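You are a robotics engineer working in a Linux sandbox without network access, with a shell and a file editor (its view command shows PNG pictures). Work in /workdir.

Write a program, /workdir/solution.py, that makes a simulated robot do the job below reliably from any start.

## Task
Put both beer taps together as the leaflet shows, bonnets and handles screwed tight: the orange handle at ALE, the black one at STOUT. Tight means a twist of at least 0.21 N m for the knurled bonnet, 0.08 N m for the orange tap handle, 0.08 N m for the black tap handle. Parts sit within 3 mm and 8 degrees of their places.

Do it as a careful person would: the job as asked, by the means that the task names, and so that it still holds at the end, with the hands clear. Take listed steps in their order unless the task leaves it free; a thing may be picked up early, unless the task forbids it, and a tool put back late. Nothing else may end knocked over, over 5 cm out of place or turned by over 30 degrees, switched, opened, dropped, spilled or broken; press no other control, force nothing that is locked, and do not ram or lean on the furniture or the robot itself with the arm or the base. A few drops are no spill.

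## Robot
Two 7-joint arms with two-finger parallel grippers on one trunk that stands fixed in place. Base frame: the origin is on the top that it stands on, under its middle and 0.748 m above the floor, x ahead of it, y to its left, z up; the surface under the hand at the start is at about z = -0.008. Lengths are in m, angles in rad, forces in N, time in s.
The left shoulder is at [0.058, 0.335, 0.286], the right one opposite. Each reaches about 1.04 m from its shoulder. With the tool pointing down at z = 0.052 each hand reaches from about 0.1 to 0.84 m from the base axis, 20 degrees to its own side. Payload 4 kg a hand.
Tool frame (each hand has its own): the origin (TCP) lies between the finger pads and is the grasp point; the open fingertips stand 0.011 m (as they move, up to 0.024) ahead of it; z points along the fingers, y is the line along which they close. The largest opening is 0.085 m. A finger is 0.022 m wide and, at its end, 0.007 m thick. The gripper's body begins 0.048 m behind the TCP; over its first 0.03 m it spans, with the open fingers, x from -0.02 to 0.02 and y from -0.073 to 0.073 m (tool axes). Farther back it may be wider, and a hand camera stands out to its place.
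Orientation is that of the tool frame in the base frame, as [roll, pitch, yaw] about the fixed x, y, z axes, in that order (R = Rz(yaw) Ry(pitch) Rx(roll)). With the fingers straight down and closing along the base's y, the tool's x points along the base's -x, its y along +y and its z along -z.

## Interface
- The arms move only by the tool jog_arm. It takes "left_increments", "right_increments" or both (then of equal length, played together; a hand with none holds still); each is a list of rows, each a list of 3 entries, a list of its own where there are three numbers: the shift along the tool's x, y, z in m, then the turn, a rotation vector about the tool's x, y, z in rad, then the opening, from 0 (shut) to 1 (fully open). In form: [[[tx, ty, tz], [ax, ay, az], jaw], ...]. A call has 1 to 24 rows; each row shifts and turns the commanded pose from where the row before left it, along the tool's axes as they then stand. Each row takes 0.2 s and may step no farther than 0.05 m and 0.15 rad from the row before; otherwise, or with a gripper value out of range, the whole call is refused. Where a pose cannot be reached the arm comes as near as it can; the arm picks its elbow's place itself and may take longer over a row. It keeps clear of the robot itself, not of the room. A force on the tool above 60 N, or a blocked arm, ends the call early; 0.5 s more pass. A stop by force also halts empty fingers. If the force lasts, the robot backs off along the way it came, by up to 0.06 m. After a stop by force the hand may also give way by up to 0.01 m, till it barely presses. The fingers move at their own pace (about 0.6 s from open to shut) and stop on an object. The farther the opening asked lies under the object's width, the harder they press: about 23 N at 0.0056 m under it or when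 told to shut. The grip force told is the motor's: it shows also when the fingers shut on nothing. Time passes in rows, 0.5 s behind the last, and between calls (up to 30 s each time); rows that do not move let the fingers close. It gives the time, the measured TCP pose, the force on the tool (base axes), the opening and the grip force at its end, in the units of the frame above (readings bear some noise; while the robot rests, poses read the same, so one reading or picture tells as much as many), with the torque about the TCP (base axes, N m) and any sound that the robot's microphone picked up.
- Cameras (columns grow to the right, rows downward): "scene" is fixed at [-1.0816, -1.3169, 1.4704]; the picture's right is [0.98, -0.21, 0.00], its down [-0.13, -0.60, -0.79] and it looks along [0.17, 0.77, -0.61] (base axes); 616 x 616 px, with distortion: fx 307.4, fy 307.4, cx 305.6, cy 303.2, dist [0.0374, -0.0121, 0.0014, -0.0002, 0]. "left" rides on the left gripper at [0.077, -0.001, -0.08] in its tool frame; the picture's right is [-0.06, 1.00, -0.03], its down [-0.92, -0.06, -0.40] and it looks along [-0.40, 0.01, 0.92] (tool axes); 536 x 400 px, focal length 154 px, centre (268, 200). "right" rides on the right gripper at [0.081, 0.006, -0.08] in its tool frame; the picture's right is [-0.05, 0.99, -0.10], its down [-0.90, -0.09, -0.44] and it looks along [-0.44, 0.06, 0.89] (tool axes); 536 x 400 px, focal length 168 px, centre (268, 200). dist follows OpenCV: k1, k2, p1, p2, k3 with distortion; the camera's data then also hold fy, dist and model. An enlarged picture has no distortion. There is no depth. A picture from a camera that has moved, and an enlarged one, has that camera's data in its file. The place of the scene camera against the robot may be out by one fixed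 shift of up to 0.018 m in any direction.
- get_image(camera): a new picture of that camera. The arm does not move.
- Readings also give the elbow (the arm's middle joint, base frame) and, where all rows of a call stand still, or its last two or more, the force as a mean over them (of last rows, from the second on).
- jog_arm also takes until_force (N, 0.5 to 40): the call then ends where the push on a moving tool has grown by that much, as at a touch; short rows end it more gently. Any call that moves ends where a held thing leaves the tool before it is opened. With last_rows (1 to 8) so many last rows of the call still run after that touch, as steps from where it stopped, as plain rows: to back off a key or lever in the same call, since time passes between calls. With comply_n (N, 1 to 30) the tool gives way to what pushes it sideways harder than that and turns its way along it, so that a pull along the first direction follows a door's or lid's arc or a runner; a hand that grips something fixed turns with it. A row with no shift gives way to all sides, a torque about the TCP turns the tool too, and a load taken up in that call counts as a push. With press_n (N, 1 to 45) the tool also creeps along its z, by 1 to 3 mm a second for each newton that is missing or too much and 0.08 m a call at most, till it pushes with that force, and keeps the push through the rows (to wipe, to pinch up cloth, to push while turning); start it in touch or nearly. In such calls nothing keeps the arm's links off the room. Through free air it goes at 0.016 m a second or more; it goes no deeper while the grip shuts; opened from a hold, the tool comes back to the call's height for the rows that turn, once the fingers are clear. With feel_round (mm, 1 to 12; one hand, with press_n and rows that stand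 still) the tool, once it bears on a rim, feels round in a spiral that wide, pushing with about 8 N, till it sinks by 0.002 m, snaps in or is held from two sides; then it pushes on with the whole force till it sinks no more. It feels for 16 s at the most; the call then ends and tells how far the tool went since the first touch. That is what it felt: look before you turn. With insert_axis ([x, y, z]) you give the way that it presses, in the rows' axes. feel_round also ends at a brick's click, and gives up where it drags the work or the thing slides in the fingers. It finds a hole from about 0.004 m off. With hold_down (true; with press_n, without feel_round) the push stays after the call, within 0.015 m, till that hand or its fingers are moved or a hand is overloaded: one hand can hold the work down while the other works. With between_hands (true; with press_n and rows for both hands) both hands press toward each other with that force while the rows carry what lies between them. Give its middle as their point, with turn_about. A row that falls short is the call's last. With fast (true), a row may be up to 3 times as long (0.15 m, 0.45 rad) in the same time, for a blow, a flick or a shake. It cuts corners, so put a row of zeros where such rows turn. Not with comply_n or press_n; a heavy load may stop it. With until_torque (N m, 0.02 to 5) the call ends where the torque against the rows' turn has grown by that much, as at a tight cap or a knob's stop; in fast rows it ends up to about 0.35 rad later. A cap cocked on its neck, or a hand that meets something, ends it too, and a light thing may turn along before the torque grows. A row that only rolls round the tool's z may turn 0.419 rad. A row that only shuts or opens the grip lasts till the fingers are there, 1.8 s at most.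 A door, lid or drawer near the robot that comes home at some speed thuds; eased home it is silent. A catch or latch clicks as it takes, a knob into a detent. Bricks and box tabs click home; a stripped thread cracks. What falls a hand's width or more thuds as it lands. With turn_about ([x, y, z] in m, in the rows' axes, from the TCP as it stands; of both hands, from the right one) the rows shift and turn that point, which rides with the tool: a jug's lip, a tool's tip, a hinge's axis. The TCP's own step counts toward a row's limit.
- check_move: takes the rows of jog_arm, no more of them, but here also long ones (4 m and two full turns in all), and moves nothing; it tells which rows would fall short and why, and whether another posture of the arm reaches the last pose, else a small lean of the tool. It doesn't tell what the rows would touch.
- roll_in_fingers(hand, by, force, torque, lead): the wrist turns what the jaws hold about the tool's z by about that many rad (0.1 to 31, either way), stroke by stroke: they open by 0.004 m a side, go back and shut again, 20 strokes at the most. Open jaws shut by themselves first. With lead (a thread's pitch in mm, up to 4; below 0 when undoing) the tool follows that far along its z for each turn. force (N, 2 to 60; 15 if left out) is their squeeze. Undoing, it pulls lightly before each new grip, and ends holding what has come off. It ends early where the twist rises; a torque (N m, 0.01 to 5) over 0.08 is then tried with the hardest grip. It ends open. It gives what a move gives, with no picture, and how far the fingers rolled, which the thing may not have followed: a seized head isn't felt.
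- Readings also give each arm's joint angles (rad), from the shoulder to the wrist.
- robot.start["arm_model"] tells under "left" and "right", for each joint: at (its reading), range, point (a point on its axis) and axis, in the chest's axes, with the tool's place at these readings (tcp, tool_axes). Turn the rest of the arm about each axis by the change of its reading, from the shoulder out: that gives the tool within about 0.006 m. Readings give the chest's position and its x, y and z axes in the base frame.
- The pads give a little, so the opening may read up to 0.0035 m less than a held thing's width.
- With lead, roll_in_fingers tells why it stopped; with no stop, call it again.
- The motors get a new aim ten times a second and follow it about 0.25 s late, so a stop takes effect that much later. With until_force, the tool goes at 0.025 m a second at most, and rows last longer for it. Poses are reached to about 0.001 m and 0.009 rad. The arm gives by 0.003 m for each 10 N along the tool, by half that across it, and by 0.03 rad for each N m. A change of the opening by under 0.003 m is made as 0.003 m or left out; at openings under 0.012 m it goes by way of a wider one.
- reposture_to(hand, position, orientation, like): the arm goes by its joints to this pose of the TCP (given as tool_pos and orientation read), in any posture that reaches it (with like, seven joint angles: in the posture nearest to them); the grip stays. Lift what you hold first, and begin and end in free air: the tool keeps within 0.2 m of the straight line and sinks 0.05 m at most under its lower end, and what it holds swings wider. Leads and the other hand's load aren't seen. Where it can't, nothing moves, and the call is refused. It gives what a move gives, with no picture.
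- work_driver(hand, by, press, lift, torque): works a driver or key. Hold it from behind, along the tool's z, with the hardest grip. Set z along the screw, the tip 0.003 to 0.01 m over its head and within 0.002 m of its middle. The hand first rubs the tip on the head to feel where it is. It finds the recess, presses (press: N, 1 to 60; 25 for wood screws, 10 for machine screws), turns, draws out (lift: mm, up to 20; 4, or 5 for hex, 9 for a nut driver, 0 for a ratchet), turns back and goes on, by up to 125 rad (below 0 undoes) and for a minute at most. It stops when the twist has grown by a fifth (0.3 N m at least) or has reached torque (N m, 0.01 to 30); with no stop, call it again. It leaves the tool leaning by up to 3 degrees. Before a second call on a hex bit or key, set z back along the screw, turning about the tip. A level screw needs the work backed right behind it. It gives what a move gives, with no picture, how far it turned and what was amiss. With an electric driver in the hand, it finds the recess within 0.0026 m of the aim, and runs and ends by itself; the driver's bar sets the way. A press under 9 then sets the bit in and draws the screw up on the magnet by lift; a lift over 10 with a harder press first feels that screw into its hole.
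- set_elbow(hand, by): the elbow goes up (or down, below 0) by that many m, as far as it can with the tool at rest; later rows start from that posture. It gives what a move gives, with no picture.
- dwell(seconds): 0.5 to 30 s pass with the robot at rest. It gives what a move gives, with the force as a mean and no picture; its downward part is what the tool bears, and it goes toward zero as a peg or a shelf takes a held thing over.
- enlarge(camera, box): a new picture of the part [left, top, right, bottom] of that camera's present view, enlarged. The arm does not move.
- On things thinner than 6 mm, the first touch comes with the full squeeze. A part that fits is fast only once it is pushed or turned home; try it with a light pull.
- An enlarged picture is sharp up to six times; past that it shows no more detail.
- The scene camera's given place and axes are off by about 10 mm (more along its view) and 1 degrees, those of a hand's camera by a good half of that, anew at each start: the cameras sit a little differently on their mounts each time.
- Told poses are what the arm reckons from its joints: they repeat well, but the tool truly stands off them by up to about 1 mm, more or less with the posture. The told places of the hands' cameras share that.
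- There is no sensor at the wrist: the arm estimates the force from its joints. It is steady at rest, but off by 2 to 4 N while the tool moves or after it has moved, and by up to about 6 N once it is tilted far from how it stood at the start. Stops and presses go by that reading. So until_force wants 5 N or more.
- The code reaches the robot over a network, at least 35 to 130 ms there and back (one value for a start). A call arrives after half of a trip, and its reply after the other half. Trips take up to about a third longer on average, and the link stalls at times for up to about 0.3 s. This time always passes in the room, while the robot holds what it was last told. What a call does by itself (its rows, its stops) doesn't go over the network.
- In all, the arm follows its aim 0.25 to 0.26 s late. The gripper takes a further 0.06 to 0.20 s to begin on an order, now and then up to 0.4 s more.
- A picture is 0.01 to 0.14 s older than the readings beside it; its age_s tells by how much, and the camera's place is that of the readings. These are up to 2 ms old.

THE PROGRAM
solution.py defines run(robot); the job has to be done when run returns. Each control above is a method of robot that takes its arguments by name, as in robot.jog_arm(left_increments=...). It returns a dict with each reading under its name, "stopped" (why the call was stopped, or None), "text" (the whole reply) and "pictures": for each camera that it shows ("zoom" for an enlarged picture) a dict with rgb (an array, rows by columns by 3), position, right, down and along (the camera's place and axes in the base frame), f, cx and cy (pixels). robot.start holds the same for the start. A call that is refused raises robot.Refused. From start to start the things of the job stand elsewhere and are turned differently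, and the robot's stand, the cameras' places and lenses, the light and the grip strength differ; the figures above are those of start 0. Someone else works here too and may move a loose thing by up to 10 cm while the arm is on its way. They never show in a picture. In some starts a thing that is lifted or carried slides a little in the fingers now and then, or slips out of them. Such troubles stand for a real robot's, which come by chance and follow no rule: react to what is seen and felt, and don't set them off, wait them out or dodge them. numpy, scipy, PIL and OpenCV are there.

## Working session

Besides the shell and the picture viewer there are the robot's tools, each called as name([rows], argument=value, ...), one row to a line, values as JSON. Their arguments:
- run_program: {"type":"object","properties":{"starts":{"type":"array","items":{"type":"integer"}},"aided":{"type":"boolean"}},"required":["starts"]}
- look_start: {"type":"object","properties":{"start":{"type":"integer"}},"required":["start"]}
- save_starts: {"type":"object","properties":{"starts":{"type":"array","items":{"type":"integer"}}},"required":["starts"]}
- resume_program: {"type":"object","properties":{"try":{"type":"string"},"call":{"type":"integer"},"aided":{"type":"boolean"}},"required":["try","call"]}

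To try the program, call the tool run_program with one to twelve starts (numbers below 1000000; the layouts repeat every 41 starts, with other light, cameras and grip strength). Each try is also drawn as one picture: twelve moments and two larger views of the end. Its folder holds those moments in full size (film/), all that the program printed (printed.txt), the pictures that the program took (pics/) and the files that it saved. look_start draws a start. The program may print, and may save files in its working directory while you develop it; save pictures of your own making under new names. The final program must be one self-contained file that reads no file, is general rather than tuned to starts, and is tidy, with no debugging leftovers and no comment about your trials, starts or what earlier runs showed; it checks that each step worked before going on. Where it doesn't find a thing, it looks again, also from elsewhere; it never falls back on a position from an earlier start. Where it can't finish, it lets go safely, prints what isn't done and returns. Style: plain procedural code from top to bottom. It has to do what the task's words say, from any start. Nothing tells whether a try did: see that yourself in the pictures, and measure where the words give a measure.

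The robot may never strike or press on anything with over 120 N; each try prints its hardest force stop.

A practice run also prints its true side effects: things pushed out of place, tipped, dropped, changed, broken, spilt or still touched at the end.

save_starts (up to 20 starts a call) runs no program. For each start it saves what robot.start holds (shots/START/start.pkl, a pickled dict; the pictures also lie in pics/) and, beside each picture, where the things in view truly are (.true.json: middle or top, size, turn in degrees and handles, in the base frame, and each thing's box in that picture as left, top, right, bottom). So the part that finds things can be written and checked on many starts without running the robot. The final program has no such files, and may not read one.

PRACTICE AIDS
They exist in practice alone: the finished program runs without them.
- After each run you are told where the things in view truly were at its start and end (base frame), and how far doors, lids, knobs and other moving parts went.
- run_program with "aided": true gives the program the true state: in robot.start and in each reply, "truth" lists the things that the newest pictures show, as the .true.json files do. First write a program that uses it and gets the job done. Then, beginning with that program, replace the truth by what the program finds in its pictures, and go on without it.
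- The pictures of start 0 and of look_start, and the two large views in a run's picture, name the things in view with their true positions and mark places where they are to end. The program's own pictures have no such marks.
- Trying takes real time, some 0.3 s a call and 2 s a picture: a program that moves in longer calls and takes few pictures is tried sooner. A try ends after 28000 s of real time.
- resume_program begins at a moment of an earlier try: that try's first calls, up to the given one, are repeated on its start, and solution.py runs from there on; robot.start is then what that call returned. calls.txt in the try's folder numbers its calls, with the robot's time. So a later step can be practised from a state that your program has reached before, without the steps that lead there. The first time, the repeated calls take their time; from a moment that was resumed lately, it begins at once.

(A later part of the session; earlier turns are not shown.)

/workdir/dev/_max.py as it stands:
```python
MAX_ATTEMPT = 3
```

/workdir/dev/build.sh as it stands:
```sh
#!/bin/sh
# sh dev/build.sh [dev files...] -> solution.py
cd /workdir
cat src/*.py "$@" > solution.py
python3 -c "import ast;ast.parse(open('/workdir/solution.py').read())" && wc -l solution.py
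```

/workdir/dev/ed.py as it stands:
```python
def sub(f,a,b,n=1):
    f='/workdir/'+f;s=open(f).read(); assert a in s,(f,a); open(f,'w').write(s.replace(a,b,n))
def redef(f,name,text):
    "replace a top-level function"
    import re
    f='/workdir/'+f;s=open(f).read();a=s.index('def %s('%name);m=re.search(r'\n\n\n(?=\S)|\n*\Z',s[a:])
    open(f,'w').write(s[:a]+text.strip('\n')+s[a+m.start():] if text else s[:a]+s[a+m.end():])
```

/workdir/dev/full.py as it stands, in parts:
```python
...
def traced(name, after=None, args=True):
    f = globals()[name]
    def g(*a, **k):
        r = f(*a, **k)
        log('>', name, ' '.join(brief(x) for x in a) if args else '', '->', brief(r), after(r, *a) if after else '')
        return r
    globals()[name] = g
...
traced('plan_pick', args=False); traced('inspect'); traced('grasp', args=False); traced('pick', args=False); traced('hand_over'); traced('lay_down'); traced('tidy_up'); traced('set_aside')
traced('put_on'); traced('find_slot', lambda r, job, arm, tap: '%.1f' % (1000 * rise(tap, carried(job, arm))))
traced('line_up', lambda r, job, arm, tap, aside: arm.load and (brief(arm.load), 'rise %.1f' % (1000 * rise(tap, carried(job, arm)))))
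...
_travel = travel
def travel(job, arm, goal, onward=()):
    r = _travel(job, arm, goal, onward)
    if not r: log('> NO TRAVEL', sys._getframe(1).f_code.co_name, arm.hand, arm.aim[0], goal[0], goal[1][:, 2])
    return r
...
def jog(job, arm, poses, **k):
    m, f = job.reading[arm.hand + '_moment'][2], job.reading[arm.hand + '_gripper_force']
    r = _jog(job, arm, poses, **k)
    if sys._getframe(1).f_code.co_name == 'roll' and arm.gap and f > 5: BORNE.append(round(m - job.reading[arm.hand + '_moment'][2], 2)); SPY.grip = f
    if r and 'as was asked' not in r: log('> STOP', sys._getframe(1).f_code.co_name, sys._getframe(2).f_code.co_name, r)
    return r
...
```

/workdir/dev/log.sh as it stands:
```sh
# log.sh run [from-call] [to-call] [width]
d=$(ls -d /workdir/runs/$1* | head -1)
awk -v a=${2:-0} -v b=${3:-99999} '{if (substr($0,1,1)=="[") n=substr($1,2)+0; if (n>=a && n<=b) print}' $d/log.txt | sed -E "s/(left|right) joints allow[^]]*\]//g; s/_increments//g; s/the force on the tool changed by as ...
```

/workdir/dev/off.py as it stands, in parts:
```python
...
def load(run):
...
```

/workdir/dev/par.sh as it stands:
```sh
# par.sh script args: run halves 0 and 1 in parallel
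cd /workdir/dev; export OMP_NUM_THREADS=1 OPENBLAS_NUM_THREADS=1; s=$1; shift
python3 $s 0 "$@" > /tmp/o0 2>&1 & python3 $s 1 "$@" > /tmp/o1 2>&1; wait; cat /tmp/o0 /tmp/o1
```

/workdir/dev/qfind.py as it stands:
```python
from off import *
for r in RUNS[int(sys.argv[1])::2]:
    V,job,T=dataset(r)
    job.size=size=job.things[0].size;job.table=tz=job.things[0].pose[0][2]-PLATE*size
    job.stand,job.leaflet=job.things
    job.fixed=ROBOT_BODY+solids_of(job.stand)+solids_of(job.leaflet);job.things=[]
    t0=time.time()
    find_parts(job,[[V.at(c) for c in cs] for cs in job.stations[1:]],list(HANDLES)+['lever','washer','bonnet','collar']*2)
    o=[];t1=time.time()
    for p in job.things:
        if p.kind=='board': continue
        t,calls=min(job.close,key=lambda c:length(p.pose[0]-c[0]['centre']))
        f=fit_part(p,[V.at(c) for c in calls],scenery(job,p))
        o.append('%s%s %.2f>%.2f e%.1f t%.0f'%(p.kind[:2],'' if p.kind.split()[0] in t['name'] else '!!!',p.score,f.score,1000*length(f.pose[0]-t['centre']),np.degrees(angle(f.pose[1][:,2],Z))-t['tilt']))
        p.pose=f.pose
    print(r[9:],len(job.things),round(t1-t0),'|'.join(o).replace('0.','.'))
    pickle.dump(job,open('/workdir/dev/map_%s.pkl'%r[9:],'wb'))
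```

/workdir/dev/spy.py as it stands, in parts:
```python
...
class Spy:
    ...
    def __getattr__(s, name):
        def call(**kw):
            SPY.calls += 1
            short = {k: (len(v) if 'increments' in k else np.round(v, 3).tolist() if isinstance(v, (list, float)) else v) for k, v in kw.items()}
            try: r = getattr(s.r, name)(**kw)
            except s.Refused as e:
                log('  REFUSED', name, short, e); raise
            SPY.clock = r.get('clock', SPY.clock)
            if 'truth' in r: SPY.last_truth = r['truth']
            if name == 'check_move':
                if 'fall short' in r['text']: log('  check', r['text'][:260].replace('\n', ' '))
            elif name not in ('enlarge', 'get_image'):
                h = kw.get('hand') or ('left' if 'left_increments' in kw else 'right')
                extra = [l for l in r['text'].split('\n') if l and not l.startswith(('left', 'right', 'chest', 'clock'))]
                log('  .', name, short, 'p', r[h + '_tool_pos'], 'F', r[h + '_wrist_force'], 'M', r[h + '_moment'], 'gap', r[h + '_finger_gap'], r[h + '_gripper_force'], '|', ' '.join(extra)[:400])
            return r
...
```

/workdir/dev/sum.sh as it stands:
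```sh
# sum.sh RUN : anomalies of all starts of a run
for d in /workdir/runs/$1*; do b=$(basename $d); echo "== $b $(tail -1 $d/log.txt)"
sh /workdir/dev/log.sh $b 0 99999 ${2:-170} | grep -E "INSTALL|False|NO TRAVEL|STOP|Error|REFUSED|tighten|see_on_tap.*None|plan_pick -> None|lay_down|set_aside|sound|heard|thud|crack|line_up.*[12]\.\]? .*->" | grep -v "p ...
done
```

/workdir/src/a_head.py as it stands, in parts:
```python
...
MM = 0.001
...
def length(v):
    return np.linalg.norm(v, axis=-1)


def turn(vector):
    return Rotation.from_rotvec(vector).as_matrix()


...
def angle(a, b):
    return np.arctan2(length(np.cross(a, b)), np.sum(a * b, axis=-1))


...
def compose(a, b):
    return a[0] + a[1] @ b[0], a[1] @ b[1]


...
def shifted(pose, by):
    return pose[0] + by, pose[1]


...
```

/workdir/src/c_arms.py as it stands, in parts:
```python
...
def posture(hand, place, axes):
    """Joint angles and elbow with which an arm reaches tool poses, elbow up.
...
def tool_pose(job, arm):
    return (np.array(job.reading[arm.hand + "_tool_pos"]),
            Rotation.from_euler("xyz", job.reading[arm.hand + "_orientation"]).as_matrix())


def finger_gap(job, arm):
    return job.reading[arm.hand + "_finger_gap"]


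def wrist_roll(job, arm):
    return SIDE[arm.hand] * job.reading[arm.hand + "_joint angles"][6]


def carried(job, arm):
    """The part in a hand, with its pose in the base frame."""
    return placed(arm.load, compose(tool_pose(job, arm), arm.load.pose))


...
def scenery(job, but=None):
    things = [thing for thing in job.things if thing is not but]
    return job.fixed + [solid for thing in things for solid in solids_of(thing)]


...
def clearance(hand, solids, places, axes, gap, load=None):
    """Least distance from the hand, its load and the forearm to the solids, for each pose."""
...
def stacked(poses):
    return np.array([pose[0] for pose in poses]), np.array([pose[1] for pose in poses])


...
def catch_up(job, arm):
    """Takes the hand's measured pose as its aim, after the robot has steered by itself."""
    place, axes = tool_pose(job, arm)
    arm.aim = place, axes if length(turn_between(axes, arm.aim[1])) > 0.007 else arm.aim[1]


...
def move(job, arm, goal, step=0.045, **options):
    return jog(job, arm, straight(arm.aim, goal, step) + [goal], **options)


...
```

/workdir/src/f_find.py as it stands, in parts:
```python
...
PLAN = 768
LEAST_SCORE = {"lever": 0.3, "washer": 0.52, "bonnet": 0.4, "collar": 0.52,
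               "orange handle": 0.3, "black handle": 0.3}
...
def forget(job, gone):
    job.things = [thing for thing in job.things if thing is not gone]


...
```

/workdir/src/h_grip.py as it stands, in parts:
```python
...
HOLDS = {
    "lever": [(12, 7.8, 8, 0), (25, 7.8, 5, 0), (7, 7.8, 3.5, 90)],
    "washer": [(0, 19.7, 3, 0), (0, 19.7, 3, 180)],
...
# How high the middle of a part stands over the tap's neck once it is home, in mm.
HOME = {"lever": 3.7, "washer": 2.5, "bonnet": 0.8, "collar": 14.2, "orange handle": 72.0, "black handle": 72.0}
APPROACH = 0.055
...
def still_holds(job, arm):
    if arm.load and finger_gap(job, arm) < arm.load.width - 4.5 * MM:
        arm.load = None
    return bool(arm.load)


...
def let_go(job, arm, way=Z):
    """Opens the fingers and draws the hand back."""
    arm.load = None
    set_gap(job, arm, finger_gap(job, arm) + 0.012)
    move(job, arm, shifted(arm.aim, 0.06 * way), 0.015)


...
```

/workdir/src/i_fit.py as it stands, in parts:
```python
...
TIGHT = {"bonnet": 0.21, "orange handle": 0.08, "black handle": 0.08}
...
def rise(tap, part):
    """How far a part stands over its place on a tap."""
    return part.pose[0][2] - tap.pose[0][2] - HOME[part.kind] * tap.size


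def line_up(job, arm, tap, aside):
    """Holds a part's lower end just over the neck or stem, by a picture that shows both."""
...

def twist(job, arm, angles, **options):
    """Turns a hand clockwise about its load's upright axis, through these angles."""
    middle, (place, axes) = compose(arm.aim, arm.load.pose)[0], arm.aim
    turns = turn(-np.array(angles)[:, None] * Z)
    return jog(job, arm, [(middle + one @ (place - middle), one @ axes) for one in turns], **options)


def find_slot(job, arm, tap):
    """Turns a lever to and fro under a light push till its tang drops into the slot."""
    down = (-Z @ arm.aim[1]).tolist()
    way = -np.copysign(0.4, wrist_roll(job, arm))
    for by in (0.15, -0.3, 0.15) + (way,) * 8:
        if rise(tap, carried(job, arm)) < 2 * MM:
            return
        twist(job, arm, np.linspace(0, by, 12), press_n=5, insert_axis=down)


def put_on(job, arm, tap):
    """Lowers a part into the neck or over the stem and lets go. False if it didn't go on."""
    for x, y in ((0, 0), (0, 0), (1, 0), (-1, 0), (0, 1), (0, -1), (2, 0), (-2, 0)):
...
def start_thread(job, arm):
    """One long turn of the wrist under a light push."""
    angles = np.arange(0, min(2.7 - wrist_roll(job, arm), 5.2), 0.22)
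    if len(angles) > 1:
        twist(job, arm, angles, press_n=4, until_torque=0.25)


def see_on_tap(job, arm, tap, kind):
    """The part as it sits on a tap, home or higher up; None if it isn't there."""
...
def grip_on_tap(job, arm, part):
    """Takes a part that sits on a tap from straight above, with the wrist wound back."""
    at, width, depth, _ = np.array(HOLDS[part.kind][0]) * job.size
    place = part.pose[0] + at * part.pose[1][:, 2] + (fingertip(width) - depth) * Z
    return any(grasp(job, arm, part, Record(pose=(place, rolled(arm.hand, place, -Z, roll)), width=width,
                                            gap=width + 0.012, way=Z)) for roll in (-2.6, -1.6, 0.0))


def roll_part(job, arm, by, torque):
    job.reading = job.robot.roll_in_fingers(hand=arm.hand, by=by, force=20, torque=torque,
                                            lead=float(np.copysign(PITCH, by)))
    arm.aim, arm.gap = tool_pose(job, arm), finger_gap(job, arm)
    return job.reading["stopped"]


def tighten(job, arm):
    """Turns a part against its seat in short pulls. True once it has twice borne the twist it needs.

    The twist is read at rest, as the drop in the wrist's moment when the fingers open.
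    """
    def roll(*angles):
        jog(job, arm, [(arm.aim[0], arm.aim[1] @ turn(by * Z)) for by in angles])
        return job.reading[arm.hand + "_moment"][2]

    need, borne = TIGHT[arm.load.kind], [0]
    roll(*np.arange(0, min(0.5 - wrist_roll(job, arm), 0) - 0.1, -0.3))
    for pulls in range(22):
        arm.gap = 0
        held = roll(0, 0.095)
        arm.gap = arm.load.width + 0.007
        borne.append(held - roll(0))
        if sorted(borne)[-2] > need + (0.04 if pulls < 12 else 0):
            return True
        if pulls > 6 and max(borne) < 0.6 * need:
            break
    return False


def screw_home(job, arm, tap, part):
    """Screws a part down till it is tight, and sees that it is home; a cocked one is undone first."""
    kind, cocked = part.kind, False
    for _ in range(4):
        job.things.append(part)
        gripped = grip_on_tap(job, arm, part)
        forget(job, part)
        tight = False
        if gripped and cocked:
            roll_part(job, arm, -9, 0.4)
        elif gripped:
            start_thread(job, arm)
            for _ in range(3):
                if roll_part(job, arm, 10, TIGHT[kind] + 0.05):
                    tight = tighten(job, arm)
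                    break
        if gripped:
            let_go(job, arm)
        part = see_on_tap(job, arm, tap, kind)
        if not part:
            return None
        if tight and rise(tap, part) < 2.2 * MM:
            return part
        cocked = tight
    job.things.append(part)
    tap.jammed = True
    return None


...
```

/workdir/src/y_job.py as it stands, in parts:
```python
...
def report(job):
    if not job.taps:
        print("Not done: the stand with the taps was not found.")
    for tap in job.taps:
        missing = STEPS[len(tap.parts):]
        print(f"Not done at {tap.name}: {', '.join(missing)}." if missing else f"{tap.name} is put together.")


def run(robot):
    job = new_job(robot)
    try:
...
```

```bash
cd /workdir/dev && cat > /tmp/e.py <<'EOF'
import sys; sys.path.insert(0,'/workdir/dev')
from ed import *
# --- lever seat
redef('src/i_fit.py','twist','''
def twist(job, arm, angles, **options):
    """Turns a hand clockwise about its load's upright axis, through these angles, as far as it has room."""
    middle, (place, axes) = compose(arm.aim, arm.load.pose)[0], arm.aim
    poses = [(middle + one @ (place - middle), one @ axes) for one in turn(-np.array(angles)[:, None] * Z)]
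    room = clearance(arm.hand, scenery(job), *stacked(poses), finger_gap(job, arm))
    jog(job, arm, poses[:np.cumprod(room > 0).sum()], **options)
''')
redef('src/i_fit.py','find_slot','''
def find_slot(job, arm, tap):
    """Turns a lever to and fro under a light push. True once its tang has dropped into the slot."""
    way = -np.copysign(0.4, wrist_roll(job, arm))
    for by in (-0.4 * way, 0.8 * way, -1.2 * way) + (way,) * 9:
        if not still_holds(job, arm) or rise(tap, carried(job, arm)) > 0.016:
            return False
        if rise(tap, carried(job, arm)) < 2 * MM:
            return True
        twist(job, arm, np.linspace(0, by, 12), press_n=5, insert_axis=(-Z @ arm.aim[1]).tolist())
    return False
''')
redef('src/i_fit.py','put_on','''
def lower(job, arm, tap):
    """Lowers a lined-up part into the neck or over the stem. Lifts it again if it won't go."""
    start, height = arm.aim[0], rise(tap, carried(job, arm))
    move(job, arm, shifted(arm.aim, -(height + 1.5 * MM) * Z), 0.002, until_force=6)
    if still_holds(job, arm) and height - rise(tap, carried(job, arm)) > 7 * MM:
        if arm.load.kind != "lever" or find_slot(job, arm, tap):
            return True
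    move(job, arm, shifted(arm.aim, (start[2] + 0.02 - arm.aim[0][2]) * Z), 0.006)
    return False


def put_on(job, arm, tap):
    """Puts a part on a tap, trying a little aside if it catches, and lets go. False if it didn't go on."""
    for x, y in ((0, 0), (0, 0), (1, 0), (-1, 0), (0, 1), (0, -1), (2, 0), (-2, 0)):
        if not still_holds(job, arm) or not line_up(job, arm, tap, np.array([x, y, 0]) * MM):
            return False
        if lower(job, arm, tap):
            if arm.load.kind in TIGHT and angle(arm.aim[1][:, 2], -Z) < 0.1 and rise(tap, carried(job, arm)) < 0.009:
                start_thread(job, arm)
            let_go(job, arm)
            return True
    return False
''')
# --- tightening
redef('src/i_fit.py','tighten','''
def tighten(job, arm):
    """Turns a part against its seat in short pulls. Gives the twist that it has borne twice.

    The twist is read at rest, as the drop in the wrist's moment when the fingers open.
    """
    def roll(*angles):
        jog(job, arm, [(arm.aim[0], arm.aim[1] @ turn(by * Z)) for by in angles])
        return job.reading[arm.hand + "_moment"][2]

    need, borne = TIGHT[arm.load.kind], [0]
    roll(*np.arange(0, min(0.5 - wrist_roll(job, arm), 0) - 0.1, -0.3))
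    for pulls in range(22):
        arm.gap = 0
        held = roll(0, 0.045 + need / 4)
        arm.gap = arm.load.width + 0.007
        borne = sorted(borne + [held - roll(0)])
        if borne[-2] > need + (0.04 if pulls < 12 else 0) or (pulls > 6 and borne[-1] < 0.6 * need):
            break
    return borne[-2]
''')
redef('src/i_fit.py','screw_home','''
def screw_home(job, arm, tap, part):
    """Screws a part down till it is tight, and sees that it is home; a cocked one is undone first."""
    kind, cocked = part.kind, False
    for attempt in range(4):
        job.things.append(part)
        gripped = grip_on_tap(job, arm, part)
        forget(job, part)
        borne = 0
        if gripped and cocked:
            roll_part(job, arm, -9, 0.4)
        elif gripped:
            start_thread(job, arm)
            if any(roll_part(job, arm, 10, TIGHT[kind] + 0.05) for _ in range(3)) or attempt:
                borne = tighten(job, arm)
        if gripped:
            let_go(job, arm)
        part = see_on_tap(job, arm, tap, kind)
        if not part:
            return None
        part.borne, home = borne, rise(tap, part) < 2.2 * MM
        if home and borne > TIGHT[kind] * (0.7 if attempt else 1):
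            return part
        cocked = borne > 0.7 * TIGHT[kind] and not home
    job.things.append(part)
    tap.jammed = True
    return None
''')
sub('src/y_job.py','''is put together.")
''','''is put together.")
        for kind, part in tap.parts.items():
            if kind in TIGHT and part.borne < TIGHT[kind]:
                print(f"Not sure to be tight: the {kind} at {tap.name}; the fingers slip at {part.borne:.2f} N m.")
''')
# --- elbow
sub('src/c_arms.py','''def travel(job, arm, goal, onward=()):
    """Takes a hand to a pose by a clear way, if the poses onward are in reach too."""
''','''def raise_elbow(job, arm):
    """Brings an elbow that has wandered aside back to the top, where the plans expect it."""
    if length(posture(arm.hand, *tool_pose(job, arm))[1] - job.reading[arm.hand + "_elbow"]) > 0.05:
        try:
            job.reading = job.robot.set_elbow(hand=arm.hand, by=0.1)
        except job.robot.Refused:
            return
        catch_up(job, arm)


def travel(job, arm, goal, onward=()):
    """Takes a hand to a pose by a clear way, if the poses onward are in reach too."""
    raise_elbow(job, arm)
''')
sub('src/h_grip.py','"collar": 14.2','"collar": 12.9')
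sub('src/h_grip.py','(7, 7.8, 3.5, 90)]','(7, 7.8, 3.5, 90), (-11.5, 13.6, 5, 90)]')
sub('dev/spy.py',"""r[h + '_gripper_force'], '|',""","""r[h + '_gripper_force'], 'el%.0f' % (100 * length(posture(h, np.array(r[h + '_tool_pos']), Rotation.from_euler('xyz', r[h + '_orientation']).as_matrix())[1] - r[h + '_elbow'])), '|',""")
sub('dev/full.py',"traced('find_slot', lambda r, job, arm, tap: '%.1f'","traced('find_slot', lambda r, job, arm, tap: arm.load and '%.1f'")
sub('dev/sum.sh','/tighten.*True/{sub(/.*True/,"")','/tighten/{sub(/.*-> [-0-9.e]*/,"")')
EOF
python3 /tmp/e.py; cd ..; sh dev/build.sh dev/spy.py dev/full.py dev/_max.py; grep -n "CHECKPOINT" runs/027_start39/log.txt; sh dev/log.sh 027_start39 0 9999 260 | grep -E "F \[[^]]*(-?[2-9][0-9]\.|-?1[5-9]\.)" | head -20
```

```text
1877 solution.py
49:[102 121 cpu41] CHECKPOINT 102 INSTALL ALE lever
83:[134 191 cpu43] CHECKPOINT 134 INSTALL STOUT lever
122:[167 236 cpu46] CHECKPOINT 167 INSTALL ALE washer
151:[195 273 cpu48] CHECKPOINT 195 INSTALL STOUT washer
184:[227 310 cpu51] CHECKPOINT 227 INSTALL ALE bonnet
309:[351 543 cpu80] CHECKPOINT 351 INSTALL STOUT bonnet
367:[408 697 cpu84] CHECKPOINT 408 INSTALL ALE collar
397:[437 739 cpu88] CHECKPOINT 437 INSTALL STOUT collar
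427:[466 775 cpu91] CHECKPOINT 466 INSTALL ALE orange handle
518:[552 990 cpu95] CHECKPOINT 552 INSTALL STOUT black handle
608:[642 1196 cpu100] CHECKPOINT 642 end
```

```bash
cd /workdir/dev && sed -i "s/,list(HANDLES)+\['lever','washer','bonnet','collar'\]\*2)/)/; s/job.things=\[\]$/job.things=[];job.taps=[]/" qfind.py && time sh par.sh qfind.py
```

```text
82 12 23 or .63>.55 e1.2 t-1|bl .56>.52 e.7 t-1|le .65>.70 e.8 t0|le .55>.66 e.9 t0|wa .81>.87 e1.3 t1|wa .77>.88 e.8 t0|co .76>.80 e.6 t0|co .72>.84 e.9 t1|bo .66>.66 e1.4 t0|bo .63>.66 e.9 t1
85 12 19 or .61>.54 e1.3 t-1|bl .50>.57 e.8 t-0|le .60>.72 e1.1 t0|le .57>.69 e.8 t0|wa .81>.87 e.6 t0|wa .76>.85 e.4 t1|co .67>.83 e.5 t1|co .66>.83 e.5 t1|bo .67>.66 e1.3 t1|bo .64>.68 e.9 t0
90 12 25 or .41>.55 e1.1 t2|bl .58>.64 e1.0 t1|le .75>.73 e.7 t0|le .61>.63 e.7 t1|wa .88>.86 e1.2 t0|wa .65>.86 e1.5 t1|co .80>.85 e1.3 t0|co .76>.83 e2.3 t1|bo .62>.74 e.6 t0|bo .58>.43 e.7 t-0
102 12 21 or .66>.65 e.8 t-1|bl .65>.61 e.4 t1|le .67>.73 e.6 t0|le .65>.74 e.3 t0|wa .83>.85 e.6 t0|wa .80>.87 e.8 t0|co .84>.85 e.5 t1|co .74>.78 e1.1 t0|bo .80>.73 e.5 t0|bo .78>.69 e.3 t1
111 11 27 or .62>.61 e1.3 t-1|bl .57>.57 e.7 t0|le .56>.80 e1.4 t0|le .50>.61 e.8 t-0|wa .80>.88 e1.9 t0|wa .80>.79 e1.1 t1|co .77>.82 e2.2 t0|bo .68>.72 e.6 t-0|bo .65>.61 e1.0 t1
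114 12 20 or .65>.67 e1.6 t0|bl .61>.56 e1.0 t1|le .64>.71 e.6 t0|le .61>.76 e.7 t0|wa .80>.88 e1.0 t0|wa .80>.88 e1.0 t0|co .83>.90 e.2 t1|co .77>.77 e.6 t0|bo .65>.66 e.6 t1|bo .54>.39 e.9 t-1
119 12 22 or .55>.62 e.8 t-0|bl .62>.64 e1.2 t-0|le .76>.76 e1.0 t0|le .64>.75 e1.0 t0|wa .83>.89 e.8 t0|wa .81>.90 e1.0 t0|co .79>.83 e1.0 t0|co .74>.86 e1.5 t0|bo .72>.73 e1.2 t0|bo .70>.73 e.7 t-0
83 12 24 or .57>.60 e1.3 t-1|bl .55>.54 e1.0 t-0|le .64>.69 e1.2 t0|le .59>.76 e.8 t0|wa .81>.87 e1.1 t0|wa .77>.87 e.9 t0|co .77>.87 e1.3 t0|co .71>.88 e.9 t0|bo .75>.71 e1.2 t1|bo .62>.69 e1.6 t1
86 12 26 or .69>.71 e2.2 t0|bl .36>.62 e.6 t0|le .64>.72 e1.2 t0|le .63>.71 e1.4 t0|wa .80>.89 e.9 t1|wa .79>.89 e.9 t0|co .81>.89 e1.3 t0|co .73>.83 e2.9 t0|bo .74>.69 e1.7 t0|bo .73>.71 e.5 t0
101 12 25 or .53>.66 e1.2 t1|bl .56>.59 e1.0 t0|le .62>.71 e1.7 t0|le .57>.75 e1.0 t-0|wa .81>.87 e.9 t0|wa .75>.85 e1.2 t0|co .78>.88 e.9 t0|co .73>.81 e.9 t1|bo .76>.72 e1.5 t1|bo .73>.68 e1.0 t1
104 12 22 or .63>.59 e1.0 t-0|bl .54>.58 e1.1 t-0|le .66>.67 e.9 t0|le .64>.75 e.6 t0|wa .87>.90 e.2 t0|wa .81>.88 e.9 t0|co .79>.82 e.2 t1|co .70>.78 e2.2 t1|bo .72>.72 e.6 t0|bo .59>.69 e.6 t0
112 12 21 or .69>.58 e.6 t1|bl .58>.59 e1.2 t1|le .64>.72 e.5 t0|le .62>.75 e.6 t0|wa .87>.87 e1.0 t0|wa .80>.87 e.7 t0|co .78>.78 e1.0 t0|co .73>.79 e2.0 t0|bo .64>.73 e.7 t-1|bo .63>.68 e1.1 t0
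118 12 20 or .61>.69 e1.7 t1|bl .35>.55 e1.3 t-1|le .58>.71 e1.3 t0|le .53>.73 e.3 t0|wa .77>.88 e.8 t0|wa .76>.87 e1.2 t0|co .71>.86 e.6 t0|co .69>.85 e.8 t0|bo .66>.75 e1.0 t0|bo .62>.66 e1.7 t0
121 12 22 or .60>.64 e.8 t-0|bl .57>.64 e.8 t-0|le .62>.67 e1.0 t0|le .58>.70 e.6 t0|wa .80>.88 e.8 t1|wa .78>.86 e1.1 t0|co .79>.89 e.9 t0|co .78>.74 e1.1 t2|bo .70>.67 e1.1 t1|bo .67>.68 e1.4 t0
real	2m49.123s
user	5m28.062s
sys	0m4.399s
```

```bash
cd /workdir && sed -i 's/LEAST_SCORE = {"lever": 0.3,/LEAST_SCORE = {"lever": 0.4,/' src/f_find.py && sh dev/build.sh dev/spy.py dev/full.py dev/_max.py
```

```text
1877 solution.py
```

run_program(starts=[162,43,131,73,60,61,78,44])

```text
start 162: the program ran to its end; ended at 1628 s after 817 calls; force stops 0; side effects: none; picture: runs/028_start162/film.png
truly, at the start (base frame, m): tap lever middle [0.24, 0.03, 0.029], turned -171.0 degrees; bearing washer middle [0.239, -0.029, 0.02], turned 24.0 degrees; brass collar middle [0.647, -0.064, -0.003], turned 129.0 degrees; tap lever middle [0.74, 0.094, 0.029], turned -148.0 degrees; brass collar middle [0.166, 0.131, -0.003], turned 106.0 degrees; knurled bonnet middle [0.277, 0.021, 0.018], turned -141.0 degrees; orange tap handle middle [0.129, -0.06, 0.004], turned -127.0 degrees; knurled bonnet middle [0.289, 0.085, 0.001], turned 48.0 degrees; black tap handle middle [0.701, -0.095, 0.004], turned -63.0 degrees; tap leaflet middle [0.462, -0.282, 0.128], turned -178.0 degrees; drying board middle [0.288, 0.008, 0.007], turned 9.0 degrees; drying board middle [0.793, 0.093, 0.007], turned 32.0 degrees
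truly, at the end (base frame, m): bearing washer middle [0.56, 0.034, 0.082], turned -17.0 degrees; brass collar middle [0.447, 0.028, 0.093], turned 148.0 degrees; tap lever middle [0.447, 0.028, 0.084], turned 7.0 degrees; brass collar middle [0.56, 0.034, 0.093], turned 61.0 degrees; knurled bonnet middle [0.56, 0.034, 0.08], turned 31.0 degrees; orange tap handle middle [0.56, 0.034, 0.15], turned 36.0 degrees; knurled bonnet middle [0.447, 0.028, 0.08], turned -114.0 degrees; black tap handle middle [0.447, 0.028, 0.152], turned -29.0 degrees; drying board middle [0.288, 0.008, 0.007], turned 9.0 degrees
ALE is put together.
Not done at STOUT: handle.

start 43: the program ran to its end; ended at 1227 s after 597 calls; force stops 0; side effects: none; picture: runs/028_start43/film.png
truly, at the start (base frame, m): tap lever middle [0.267, 0.329, 0.034], turned 99.0 degrees; bearing washer middle [0.205, 0.33, 0.025], turned -92.0 degrees; brass collar middle [0.338, 0.19, 0.002], turned -140.0 degrees; tap lever middle [0.405, -0.241, 0.034], turned 69.0 degrees; bearing washer middle [0.351, -0.21, 0.025], turned 66.0 degrees; brass collar middle [0.167, -0.195, 0.002], turned 90.0 degrees; knurled bonnet middle [0.232, 0.242, 0.023], turned 35.0 degrees; orange tap handle middle [0.328, -0.377, 0.018], turned -62.0 degrees; knurled bonnet middle [0.175, -0.278, 0.005], turned -141.0 degrees; black tap handle middle [0.416, 0.15, 0.009], turned 126.0 degrees; tap leaflet middle [0.606, -0.128, 0.136], turned -101.0 degrees; drying board middle [0.243, 0.279, 0.012], turned -81.0 degrees; drying board middle [0.36, -0.273, 0.012], turned -110.0 degrees
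truly, at the end (base frame, m): tap lever middle [0.289, -0.081, 0.092], turned 81.0 degrees; bearing washer middle [0.289, -0.08, 0.09], turned -125.0 degrees; brass collar middle [0.3, 0.037, 0.102], turned 174.0 degrees; tap lever middle [0.299, 0.037, 0.092], turned 81.0 degrees; bearing washer middle [0.299, 0.037, 0.09], turned 102.0 degrees; brass collar middle [0.289, -0.081, 0.102], turned 92.0 degrees; knurled bonnet middle [0.299, 0.037, 0.088], turned 141.0 degrees; orange tap handle middle [0.299, 0.037, 0.161], turned -61.0 degrees; knurled bonnet middle [0.289, -0.081, 0.088], turned -102.0 degrees; black tap handle middle [0.289, -0.081, 0.161], turned -136.0 degrees; drying board middle [0.36, -0.273, 0.012], turned -110.0 degrees; tap leaflet middle [0.606, -0.128, 0.136], turned -101.0 degrees
ALE is put together.
STOUT is put together.

start 131: the program ran to its end; ended at 1311 s after 642 calls; force stops 0; side effects: none; picture: runs/028_start131/film.png
truly, at the start (base frame, m): tap lever middle [0.283, 0.372, 0.035], turned 89.0 degrees; bearing washer middle [0.225, 0.383, 0.027], turned 86.0 degrees; brass collar middle [0.468, 0.314, 0.004], turned -114.0 degrees; tap lever middle [0.225, -0.115, 0.035], turned -84.0 degrees; bearing washer middle [0.166, -0.118, 0.027], turned 112.0 degrees; brass collar middle [0.401, -0.222, 0.004], turned 77.0 degrees; knurled bonnet middle [0.228, 0.328, 0.025], turned -115.0 degrees; orange tap handle middle [0.288, -0.208, 0.022], turned 42.0 degrees; knurled bonnet middle [0.101, -0.157, 0.007], turned -68.0 degrees; black tap handle middle [0.324, 0.194, 0.014], turned 130.0 degrees; tap leaflet middle [0.586, 0.115, 0.13], turned -100.0 degrees; drying board middle [0.253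, 0.328, 0.014], turned -91.0 degrees; drying board middle [0.205, -0.164, 0.014], turned -78.0 degrees
truly, at the end (base frame, m): tap lever middle [0.32, 0.003, 0.091], turned 80.0 degrees; bearing washer middle [0.32, 0.003, 0.089], turned 4.0 degrees; brass collar middle [0.333, 0.116, 0.1], turned -159.0 degrees; tap lever middle [0.333, 0.116, 0.091], turned -100.0 degrees; bearing washer middle [0.333, 0.115, 0.089], turned 153.0 degrees; brass collar middle [0.32, 0.003, 0.1], turned 110.0 degrees; knurled bonnet middle [0.32, 0.003, 0.087], turned 133.0 degrees; orange tap handle middle [0.333, 0.116, 0.157], turned -47.0 degrees; knurled bonnet middle [0.333, 0.116, 0.087], turned 42.0 degrees; black tap handle middle [0.32, 0.003, 0.157], turned -120.0 degrees; drying board middle [0.205, -0.164, 0.014], turned -78.0 degrees
ALE is put together.
STOUT is put together.

start 73: the program ran to its end; ended at 1199 s after 612 calls; force stops 0; side effects: none; picture: runs/028_start73/film.png
truly, at the start (base frame, m): tap lever middle [0.254, 0.203, 0.032], turned 93.0 degrees; bearing washer middle [0.194, 0.214, 0.023], turned 101.0 degrees; brass collar middle [0.235, 0.27, -0.001], turned -3.0 degrees; tap lever middle [0.31, -0.279, 0.032], turned -92.0 degrees; bearing washer middle [0.25, -0.265, 0.023], turned -90.0 degrees; brass collar middle [0.325, -0.107, -0.001], turned -100.0 degrees; knurled bonnet middle [0.214, 0.127, 0.021], turned -110.0 degrees; orange tap handle middle [0.36, -0.369, 0.015], turned 41.0 degrees; knurled bonnet middle [0.167, -0.271, 0.003], turned -81.0 degrees; black tap handle middle [0.237, 0.056, 0.021], turned -46.0 degrees; tap leaflet middle [0.544, -0.036, 0.127], turned -93.0 degrees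; drying board middle [0.277, -0.322, 0.009], turned -94.0 degrees; drying board middle [0.222, 0.158, 0.009], turned -92.0 degrees
truly, at the end (base frame, m): tap lever middle [0.207, -0.141, 0.089], turned 84.0 degrees; bearing washer middle [0.212, -0.024, 0.088], turned 88.0 degrees; brass collar middle [0.208, -0.141, 0.099], turned -35.0 degrees; tap lever middle [0.212, -0.024, 0.089], turned -96.0 degrees; bearing washer middle [0.208, -0.141, 0.088], turned -91.0 degrees; brass collar middle [0.212, -0.024, 0.099], turned -93.0 degrees; knurled bonnet middle [0.212, -0.024, 0.085], turned -46.0 degrees; orange tap handle middle [0.212, -0.024, 0.158], turned 50.0 degrees; knurled bonnet middle [0.207, -0.141, 0.085], turned -30.0 degrees; black tap handle middle [0.207, -0.141, 0.158], turned 43.0 degrees; drying board middle [0.222, 0.158, 0.009], turned -91.0 degrees
ALE is put together.
STOUT is put together.

start 60: the program ran to its end; ended at 1266 s after 646 calls; force stops 0; side effects: none; picture: runs/028_start60/film.png
truly, at the start (base frame, m): tap lever middle [0.313, 0.191, 0.025], turned -94.0 degrees; bearing washer middle [0.258, 0.203, 0.017], turned -91.0 degrees; brass collar middle [0.373, -0.186, -0.005], turned 140.0 degrees; tap lever middle [0.246, -0.252, 0.025], turned 93.0 degrees; bearing washer middle [0.191, -0.248, 0.017], turned 104.0 degrees; brass collar middle [0.274, -0.431, -0.005], turned 100.0 degrees; knurled bonnet middle [0.18, 0.248, -0.002], turned -145.0 degrees; orange tap handle middle [0.215, -0.295, 0.018], turned -47.0 degrees; knurled bonnet middle [0.31, -0.175, 0.003], turned 117.0 degrees; black tap handle middle [0.314, 0.145, 0.018], turned 77.0 degrees; tap leaflet middle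 [0.581, -0.056, 0.134], turned -67.0 degrees; drying board middle [0.283, 0.151, 0.004], turned -93.0 degrees; drying board middle [0.221, -0.298, 0.004], turned -87.0 degrees
truly, at the end (base frame, m): tap lever middle [0.294, -0.025, 0.077], turned -88.0 degrees; bearing washer middle [0.305, -0.132, 0.076], turned -134.0 degrees; brass collar middle [0.294, -0.025, 0.086], turned 177.0 degrees; tap lever middle [0.305, -0.131, 0.077], turned 92.0 degrees; bearing washer middle [0.294, -0.024, 0.076], turned 125.0 degrees; brass collar middle [0.305, -0.132, 0.086], turned -174.0 degrees; knurled bonnet middle [0.294, -0.025, 0.074], turned 135.0 degrees; orange tap handle middle [0.294, -0.025, 0.14], turned -72.0 degrees; knurled bonnet middle [0.306, -0.131, 0.074], turned 119.0 degrees; black tap handle middle [0.305, -0.132, 0.14], turned -173.0 degrees; drying board middle [0.283, 0.151, 0.004], turned -93.0 degrees
ALE is put together.
STOUT is put together.

start 61: the program ran to its end; ended at 1165 s after 570 calls; force stops 0; side effects: none; picture: runs/028_start61/film.png
truly, at the start (base frame, m): tap lever middle [0.433, 0.239, 0.033], turned 75.0 degrees; bearing washer middle [0.378, 0.264, 0.025], turned 87.0 degrees; brass collar middle [0.406, 0.052, 0.004], turned -33.0 degrees; tap lever middle [0.407, -0.277, 0.033], turned 65.0 degrees; bearing washer middle [0.357, -0.243, 0.025], turned -112.0 degrees; knurled bonnet middle [0.232, 0.277, 0.005], turned -166.0 degrees; orange tap handle middle [0.348, -0.294, 0.026], turned 13.0 degrees; knurled bonnet middle [0.207, -0.207, 0.005], turned -176.0 degrees; black tap handle middle [0.329, 0.182, 0.025], turned 73.0 degrees; tap leaflet middle [0.629, -0.137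, 0.128], turned -92.0 degrees; drying board middle [0.361, -0.305, 0.011], turned -115.0 degrees; drying board middle [0.393, 0.203, 0.011], turned -105.0 degrees
truly, at the end (base frame, m): tap lever middle [0.322, -0.082, 0.09], turned 85.0 degrees; bearing washer middle [0.324, 0.033, 0.088], turned 41.0 degrees; brass collar middle [0.321, -0.082, 0.099], turned -72.0 degrees; tap lever middle [0.324, 0.034, 0.09], turned 85.0 degrees; bearing washer middle [0.322, -0.082, 0.088], turned -92.0 degrees; brass collar middle [0.324, 0.034, 0.099], turned -83.0 degrees; knurled bonnet middle [0.321, -0.082, 0.086], turned 16.0 degrees; orange tap handle middle [0.324, 0.034, 0.158], turned -145.0 degrees; knurled bonnet middle [0.324, 0.034, 0.086], turned 49.0 degrees; black tap handle middle [0.322, -0.082, 0.158], turned 128.0 degrees; drying board middle [0.361, -0.305, 0.011], turned -115.0 degrees; tap leaflet middle [0.629, -0.137, 0.128], turned -92.0 degrees
ALE is put together.
STOUT is put together.

start 78: the program ran to its end; ended at 1234 s after 616 calls; force stops 0; side effects: none; picture: runs/028_start78/film.png
truly, at the start (base frame, m): tap lever middle [0.174, -0.388, 0.03], turned -94.0 degrees; bearing washer middle [0.236, -0.402, 0.021], turned 94.0 degrees; brass collar middle [0.182, -0.269, 0.015], turned -148.0 degrees; tap lever middle [0.282, 0.133, 0.03], turned 116.0 degrees; bearing washer middle [0.341, 0.156, 0.021], turned -78.0 degrees; brass collar middle [0.345, -0.356, -0.004], turned 32.0 degrees; orange tap handle middle [0.373, -0.271, 0.003], turned -112.0 degrees; knurled bonnet middle [0.226, -0.184, 0.003], turned -56.0 degrees; black tap handle middle [0.201, -0.328, 0.022], turned 41.0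 degrees; tap leaflet middle [0.506, 0.046, 0.123], turned -89.0 degrees
truly, at the end (base frame, m): tap lever middle [0.25, -0.118, 0.089], turned -90.0 degrees; bearing washer middle [0.25, -0.118, 0.088], turned 158.0 degrees; brass collar middle [0.25, -0.119, 0.099], turned -176.0 degrees; tap lever middle [0.242, 0.003, 0.089], turned 90.0 degrees; bearing washer middle [0.243, 0.002, 0.088], turned -121.0 degrees; brass collar middle [0.242, 0.003, 0.099], turned 113.0 degrees; knurled bonnet middle [0.242, 0.003, 0.085], turned 126.0 degrees; orange tap handle middle [0.242, 0.003, 0.161], turned 146.0 degrees; knurled bonnet middle [0.249, -0.118, 0.085], turned 37.0 degrees; black tap handle middle [0.25, -0.119, 0.161], turned 37.0 degrees; drying board middle [0.208, -0.343, 0.007], turned 86.0 degrees; tap leaflet middle [0.506, 0.046, 0.123], turned -89.0 degrees
ALE is put together.
STOUT is put together.

start 44: the program ran to its end; ended at 1242 s after 626 calls; force stops 0; side effects: none; picture: runs/028_start44/film.png
truly, at the start (base frame, m): tap lever middle [0.368, 0.217, 0.026], turned 91.0 degrees; bearing washer middle [0.312, 0.225, 0.018], turned -95.0 degrees; brass collar middle [0.401, -0.16, -0.004], turned -138.0 degrees; tap lever middle [0.214, -0.318, 0.026], turned 87.0 degrees; bearing washer middle [0.159, -0.304, 0.018], turned -109.0 degrees; brass collar middle [0.394, -0.324, -0.004], turned -102.0 degrees; knurled bonnet middle [0.204, 0.11, -0.001], turned 133.0 degrees; orange tap handle middle [0.33, -0.363, 0.003], turned 7.0 degrees; knurled bonnet middle [0.265, -0.187, -0.001], turned -48.0 degrees; black tap handle middle [0.376, 0.058, 0.003], turned 121.0 degrees; tap leaflet middle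 [0.589, -0.041, 0.133], turned -85.0 degrees; drying board middle [0.341, 0.174, 0.005], turned -89.0 degrees; drying board middle [0.183, -0.357, 0.005], turned -95.0 degrees
truly, at the end (base frame, m): brass collar middle [0.295, -0.012, 0.088], turned -110.0 degrees; tap lever middle [0.289, -0.12, 0.079], turned 83.0 degrees; bearing washer middle [0.289, -0.12, 0.078], turned -94.0 degrees; brass collar middle [0.289, -0.12, 0.088], turned -56.0 degrees; knurled bonnet middle [0.294, -0.012, 0.075], turned -107.0 degrees; orange tap handle middle [0.294, -0.012, 0.143], turned 13.0 degrees; knurled bonnet middle [0.289, -0.12, 0.075], turned 129.0 degrees; black tap handle middle [0.289, -0.12, 0.143], turned -158.0 degrees; tap leaflet middle [0.589, -0.041, 0.133], turned -85.0 degrees; drying board middle [0.183, -0.357, 0.005], turned -95.0 degrees
ALE is put together.
STOUT is put together.
```

```bash
cd /workdir && sh dev/sum.sh 028 150; grep -c set_elbow runs/028*/log.txt; cat runs/028_start162/printed.txt; ls runs/028_start162
```

```text
== 028_start131 [642 1310 cpu94] CHECKPOINT 642 end
  #INSTALL ALE
[522 924] > STOP twist start_thread stopped in row 3 (left hand): the torque grew by the amount asked
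 [.16 .12 .01 .28 .25 .16 .19 .05 .2 .39] grip 28 [.41 .27] grip 28 [.17 .12 .08 .05 .16] grip 28 [.35 .1 .26] grip 28
== 028_start162 [817 1628 cpu95] CHECKPOINT 817 end
  #INSTALL ALE
[121 176] > STOP travel travel stopped in row 9 (right hand): the held thing left the tool
[121 176] > NO TRAVEL line_up right [0.4977 0.0908 0.1463] [0.5613 0.0335 0.1712] [-0.0044 -0.0002 -1. ]
[121 176] > line_up right ALE [0. 0. 0.] -> False (<lever p [-0.6 0.1 28.1] z [-0.003 -0.003 -1. ] score 0.65 seen 0.8>, rise 35.7)
[121 176] > put_on right ALE -> False 
[127 180] > see_on_tap right ALE lever -> None None
  #INSTALL STOUT
[220 310] > line_up left STOUT [0. 0. 0.] -> False (<lever p [-1.4 -1.1 28.5] z [ 0.109 0.005 -0.994] score 0.66 seen 0.8>, rise 61.7)
[220 310] > put_on left STOUT -> False 
[225 319] > lay_down left -> None 
[258 352] > STOP move pick stopped in row 6 (left hand): the held thing left the tool
  #INSTALL STOUT
[716 1250] > STOP twist start_thread stopped in row 3 (left hand): the torque grew by the amount asked
 [.23 .24 .15 .06 .08 .3 .36] grip 25 [.16 -.07 .15 .29 .21 .15 .1 .09 .25 .22 .31] grip 26 [.12 .13] grip 26 [.2 .11 .14] grip 26 [.11 .08 .13 .13] grip 26
== 028_start43 [597 1227 cpu76] CHECKPOINT 597 end
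  #INSTALL STOUT
[294 515] > NO TRAVEL grasp left [ 0.1453 -0.1624 0.1173] [ 0.1755 -0.278 0.0796] [-0. -0. -1.]
[294 515] > grasp -> False 
  #INSTALL STOUT
[386 718] > grasp -> False 
[410 737] > inspect left <collar p [ 167.5 -194.7 1.5] z [-0. 0. 1.] score 0.73 seen 5.3> -> False 
 [.51 .33] grip 33 [.27 .36] grip 33 [.17 .16] grip 33 [.16 .15] grip 32
== 028_start44 [626 1242 cpu71] CHECKPOINT 626 end
  #INSTALL STOUT
[214 293] > NO TRAVEL grasp left [ 0.1835 -0.1812 0.1408] [ 0.1628 -0.3064 0.0941] [-0.2241 0.1294 -0.9659]
[214 293] > grasp -> False 
  #INSTALL ALE
[298 425] > STOP twist start_thread stopped in row 8 (right hand): the torque grew by the amount asked
  #INSTALL ALE
[483 823] > STOP twist start_thread stopped in row 6 (left hand): the torque grew by the amount asked
 [.29 .35] grip 45 [.23 .13 .21 .39 .55] grip 45 [.11 .1 .12 .11 .08 .1 .08 .05 .09 .12 .09 .1 .12] grip 45 [.12 .09 .11 .12 .12 .08 .08 .12 .1 .15] grip 45
== 028_start60 [646 1266 cpu71] CHECKPOINT 646 end
  #INSTALL STOUT
[408 706] > grasp -> False 
 [.21 .36 .28] grip 38 [.19 .09 .1 .27 .43] grip 38 [.1 .07 .1 .11 .08 .11 .1 .09 .1 .08 .08 .13 .12] grip 38 [.14 .1 .09 .1 .08 .1 .11 .1 .03 .11 .08 .07 .08] grip 38
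== 028_start61 [570 1165 cpu61] CHECKPOINT 570 end
 [.22 .44 .35] grip 31 [.26 .44] grip 30 [.13 .14] grip 31 [.17 .21] grip 31
== 028_start73 [612 1199 cpu64] CHECKPOINT 612 end
 [.49 .49] grip 42 [.17 .09 .23 .42 .39] grip 42 [.14 .17] grip 42 [.12 .12 .17] grip 42
== 028_start78 [616 1234 cpu70] CHECKPOINT 616 end
  #INSTALL ALE
[376 671] > NO TRAVEL grasp left [ 0.3026 -0.3067 0.1286] [ 0.181 -0.2688 0.0888] [ 0. 0. -1.]
[376 671] > grasp -> False 
  #INSTALL STOUT
[542 1012] > NO TRAVEL grasp left [ 0.3364 -0.3104 0.1345] [ 0.2131 -0.3214 0.092 ] [-0.0436 -0.0376 -0.9983]
[542 1012] > grasp -> False 
 [.04 .35 .45] grip 38 [.16 .0 .47 .3] grip 39 [.12 .2 .09 .37] grip 38 [.13 .18] grip 39
runs/028_start131/log.txt:17
runs/028_start162/log.txt:25
runs/028_start43/log.txt:22
runs/028_start44/log.txt:21
runs/028_start60/log.txt:24
runs/028_start61/log.txt:22
runs/028_start73/log.txt:26
runs/028_start78/log.txt:22
ALE is put together.
Not done at STOUT: handle.
calls.txt
film
film.png
log.txt
pics
printed.txt
solution.py
state102.pkl
state199.pkl
state332.pkl
state361.pkl
state394.pkl
state459.pkl
state533.pkl
state569.pkl
state598.pkl
state676.pkl
state817.pkl
views.pkl
```

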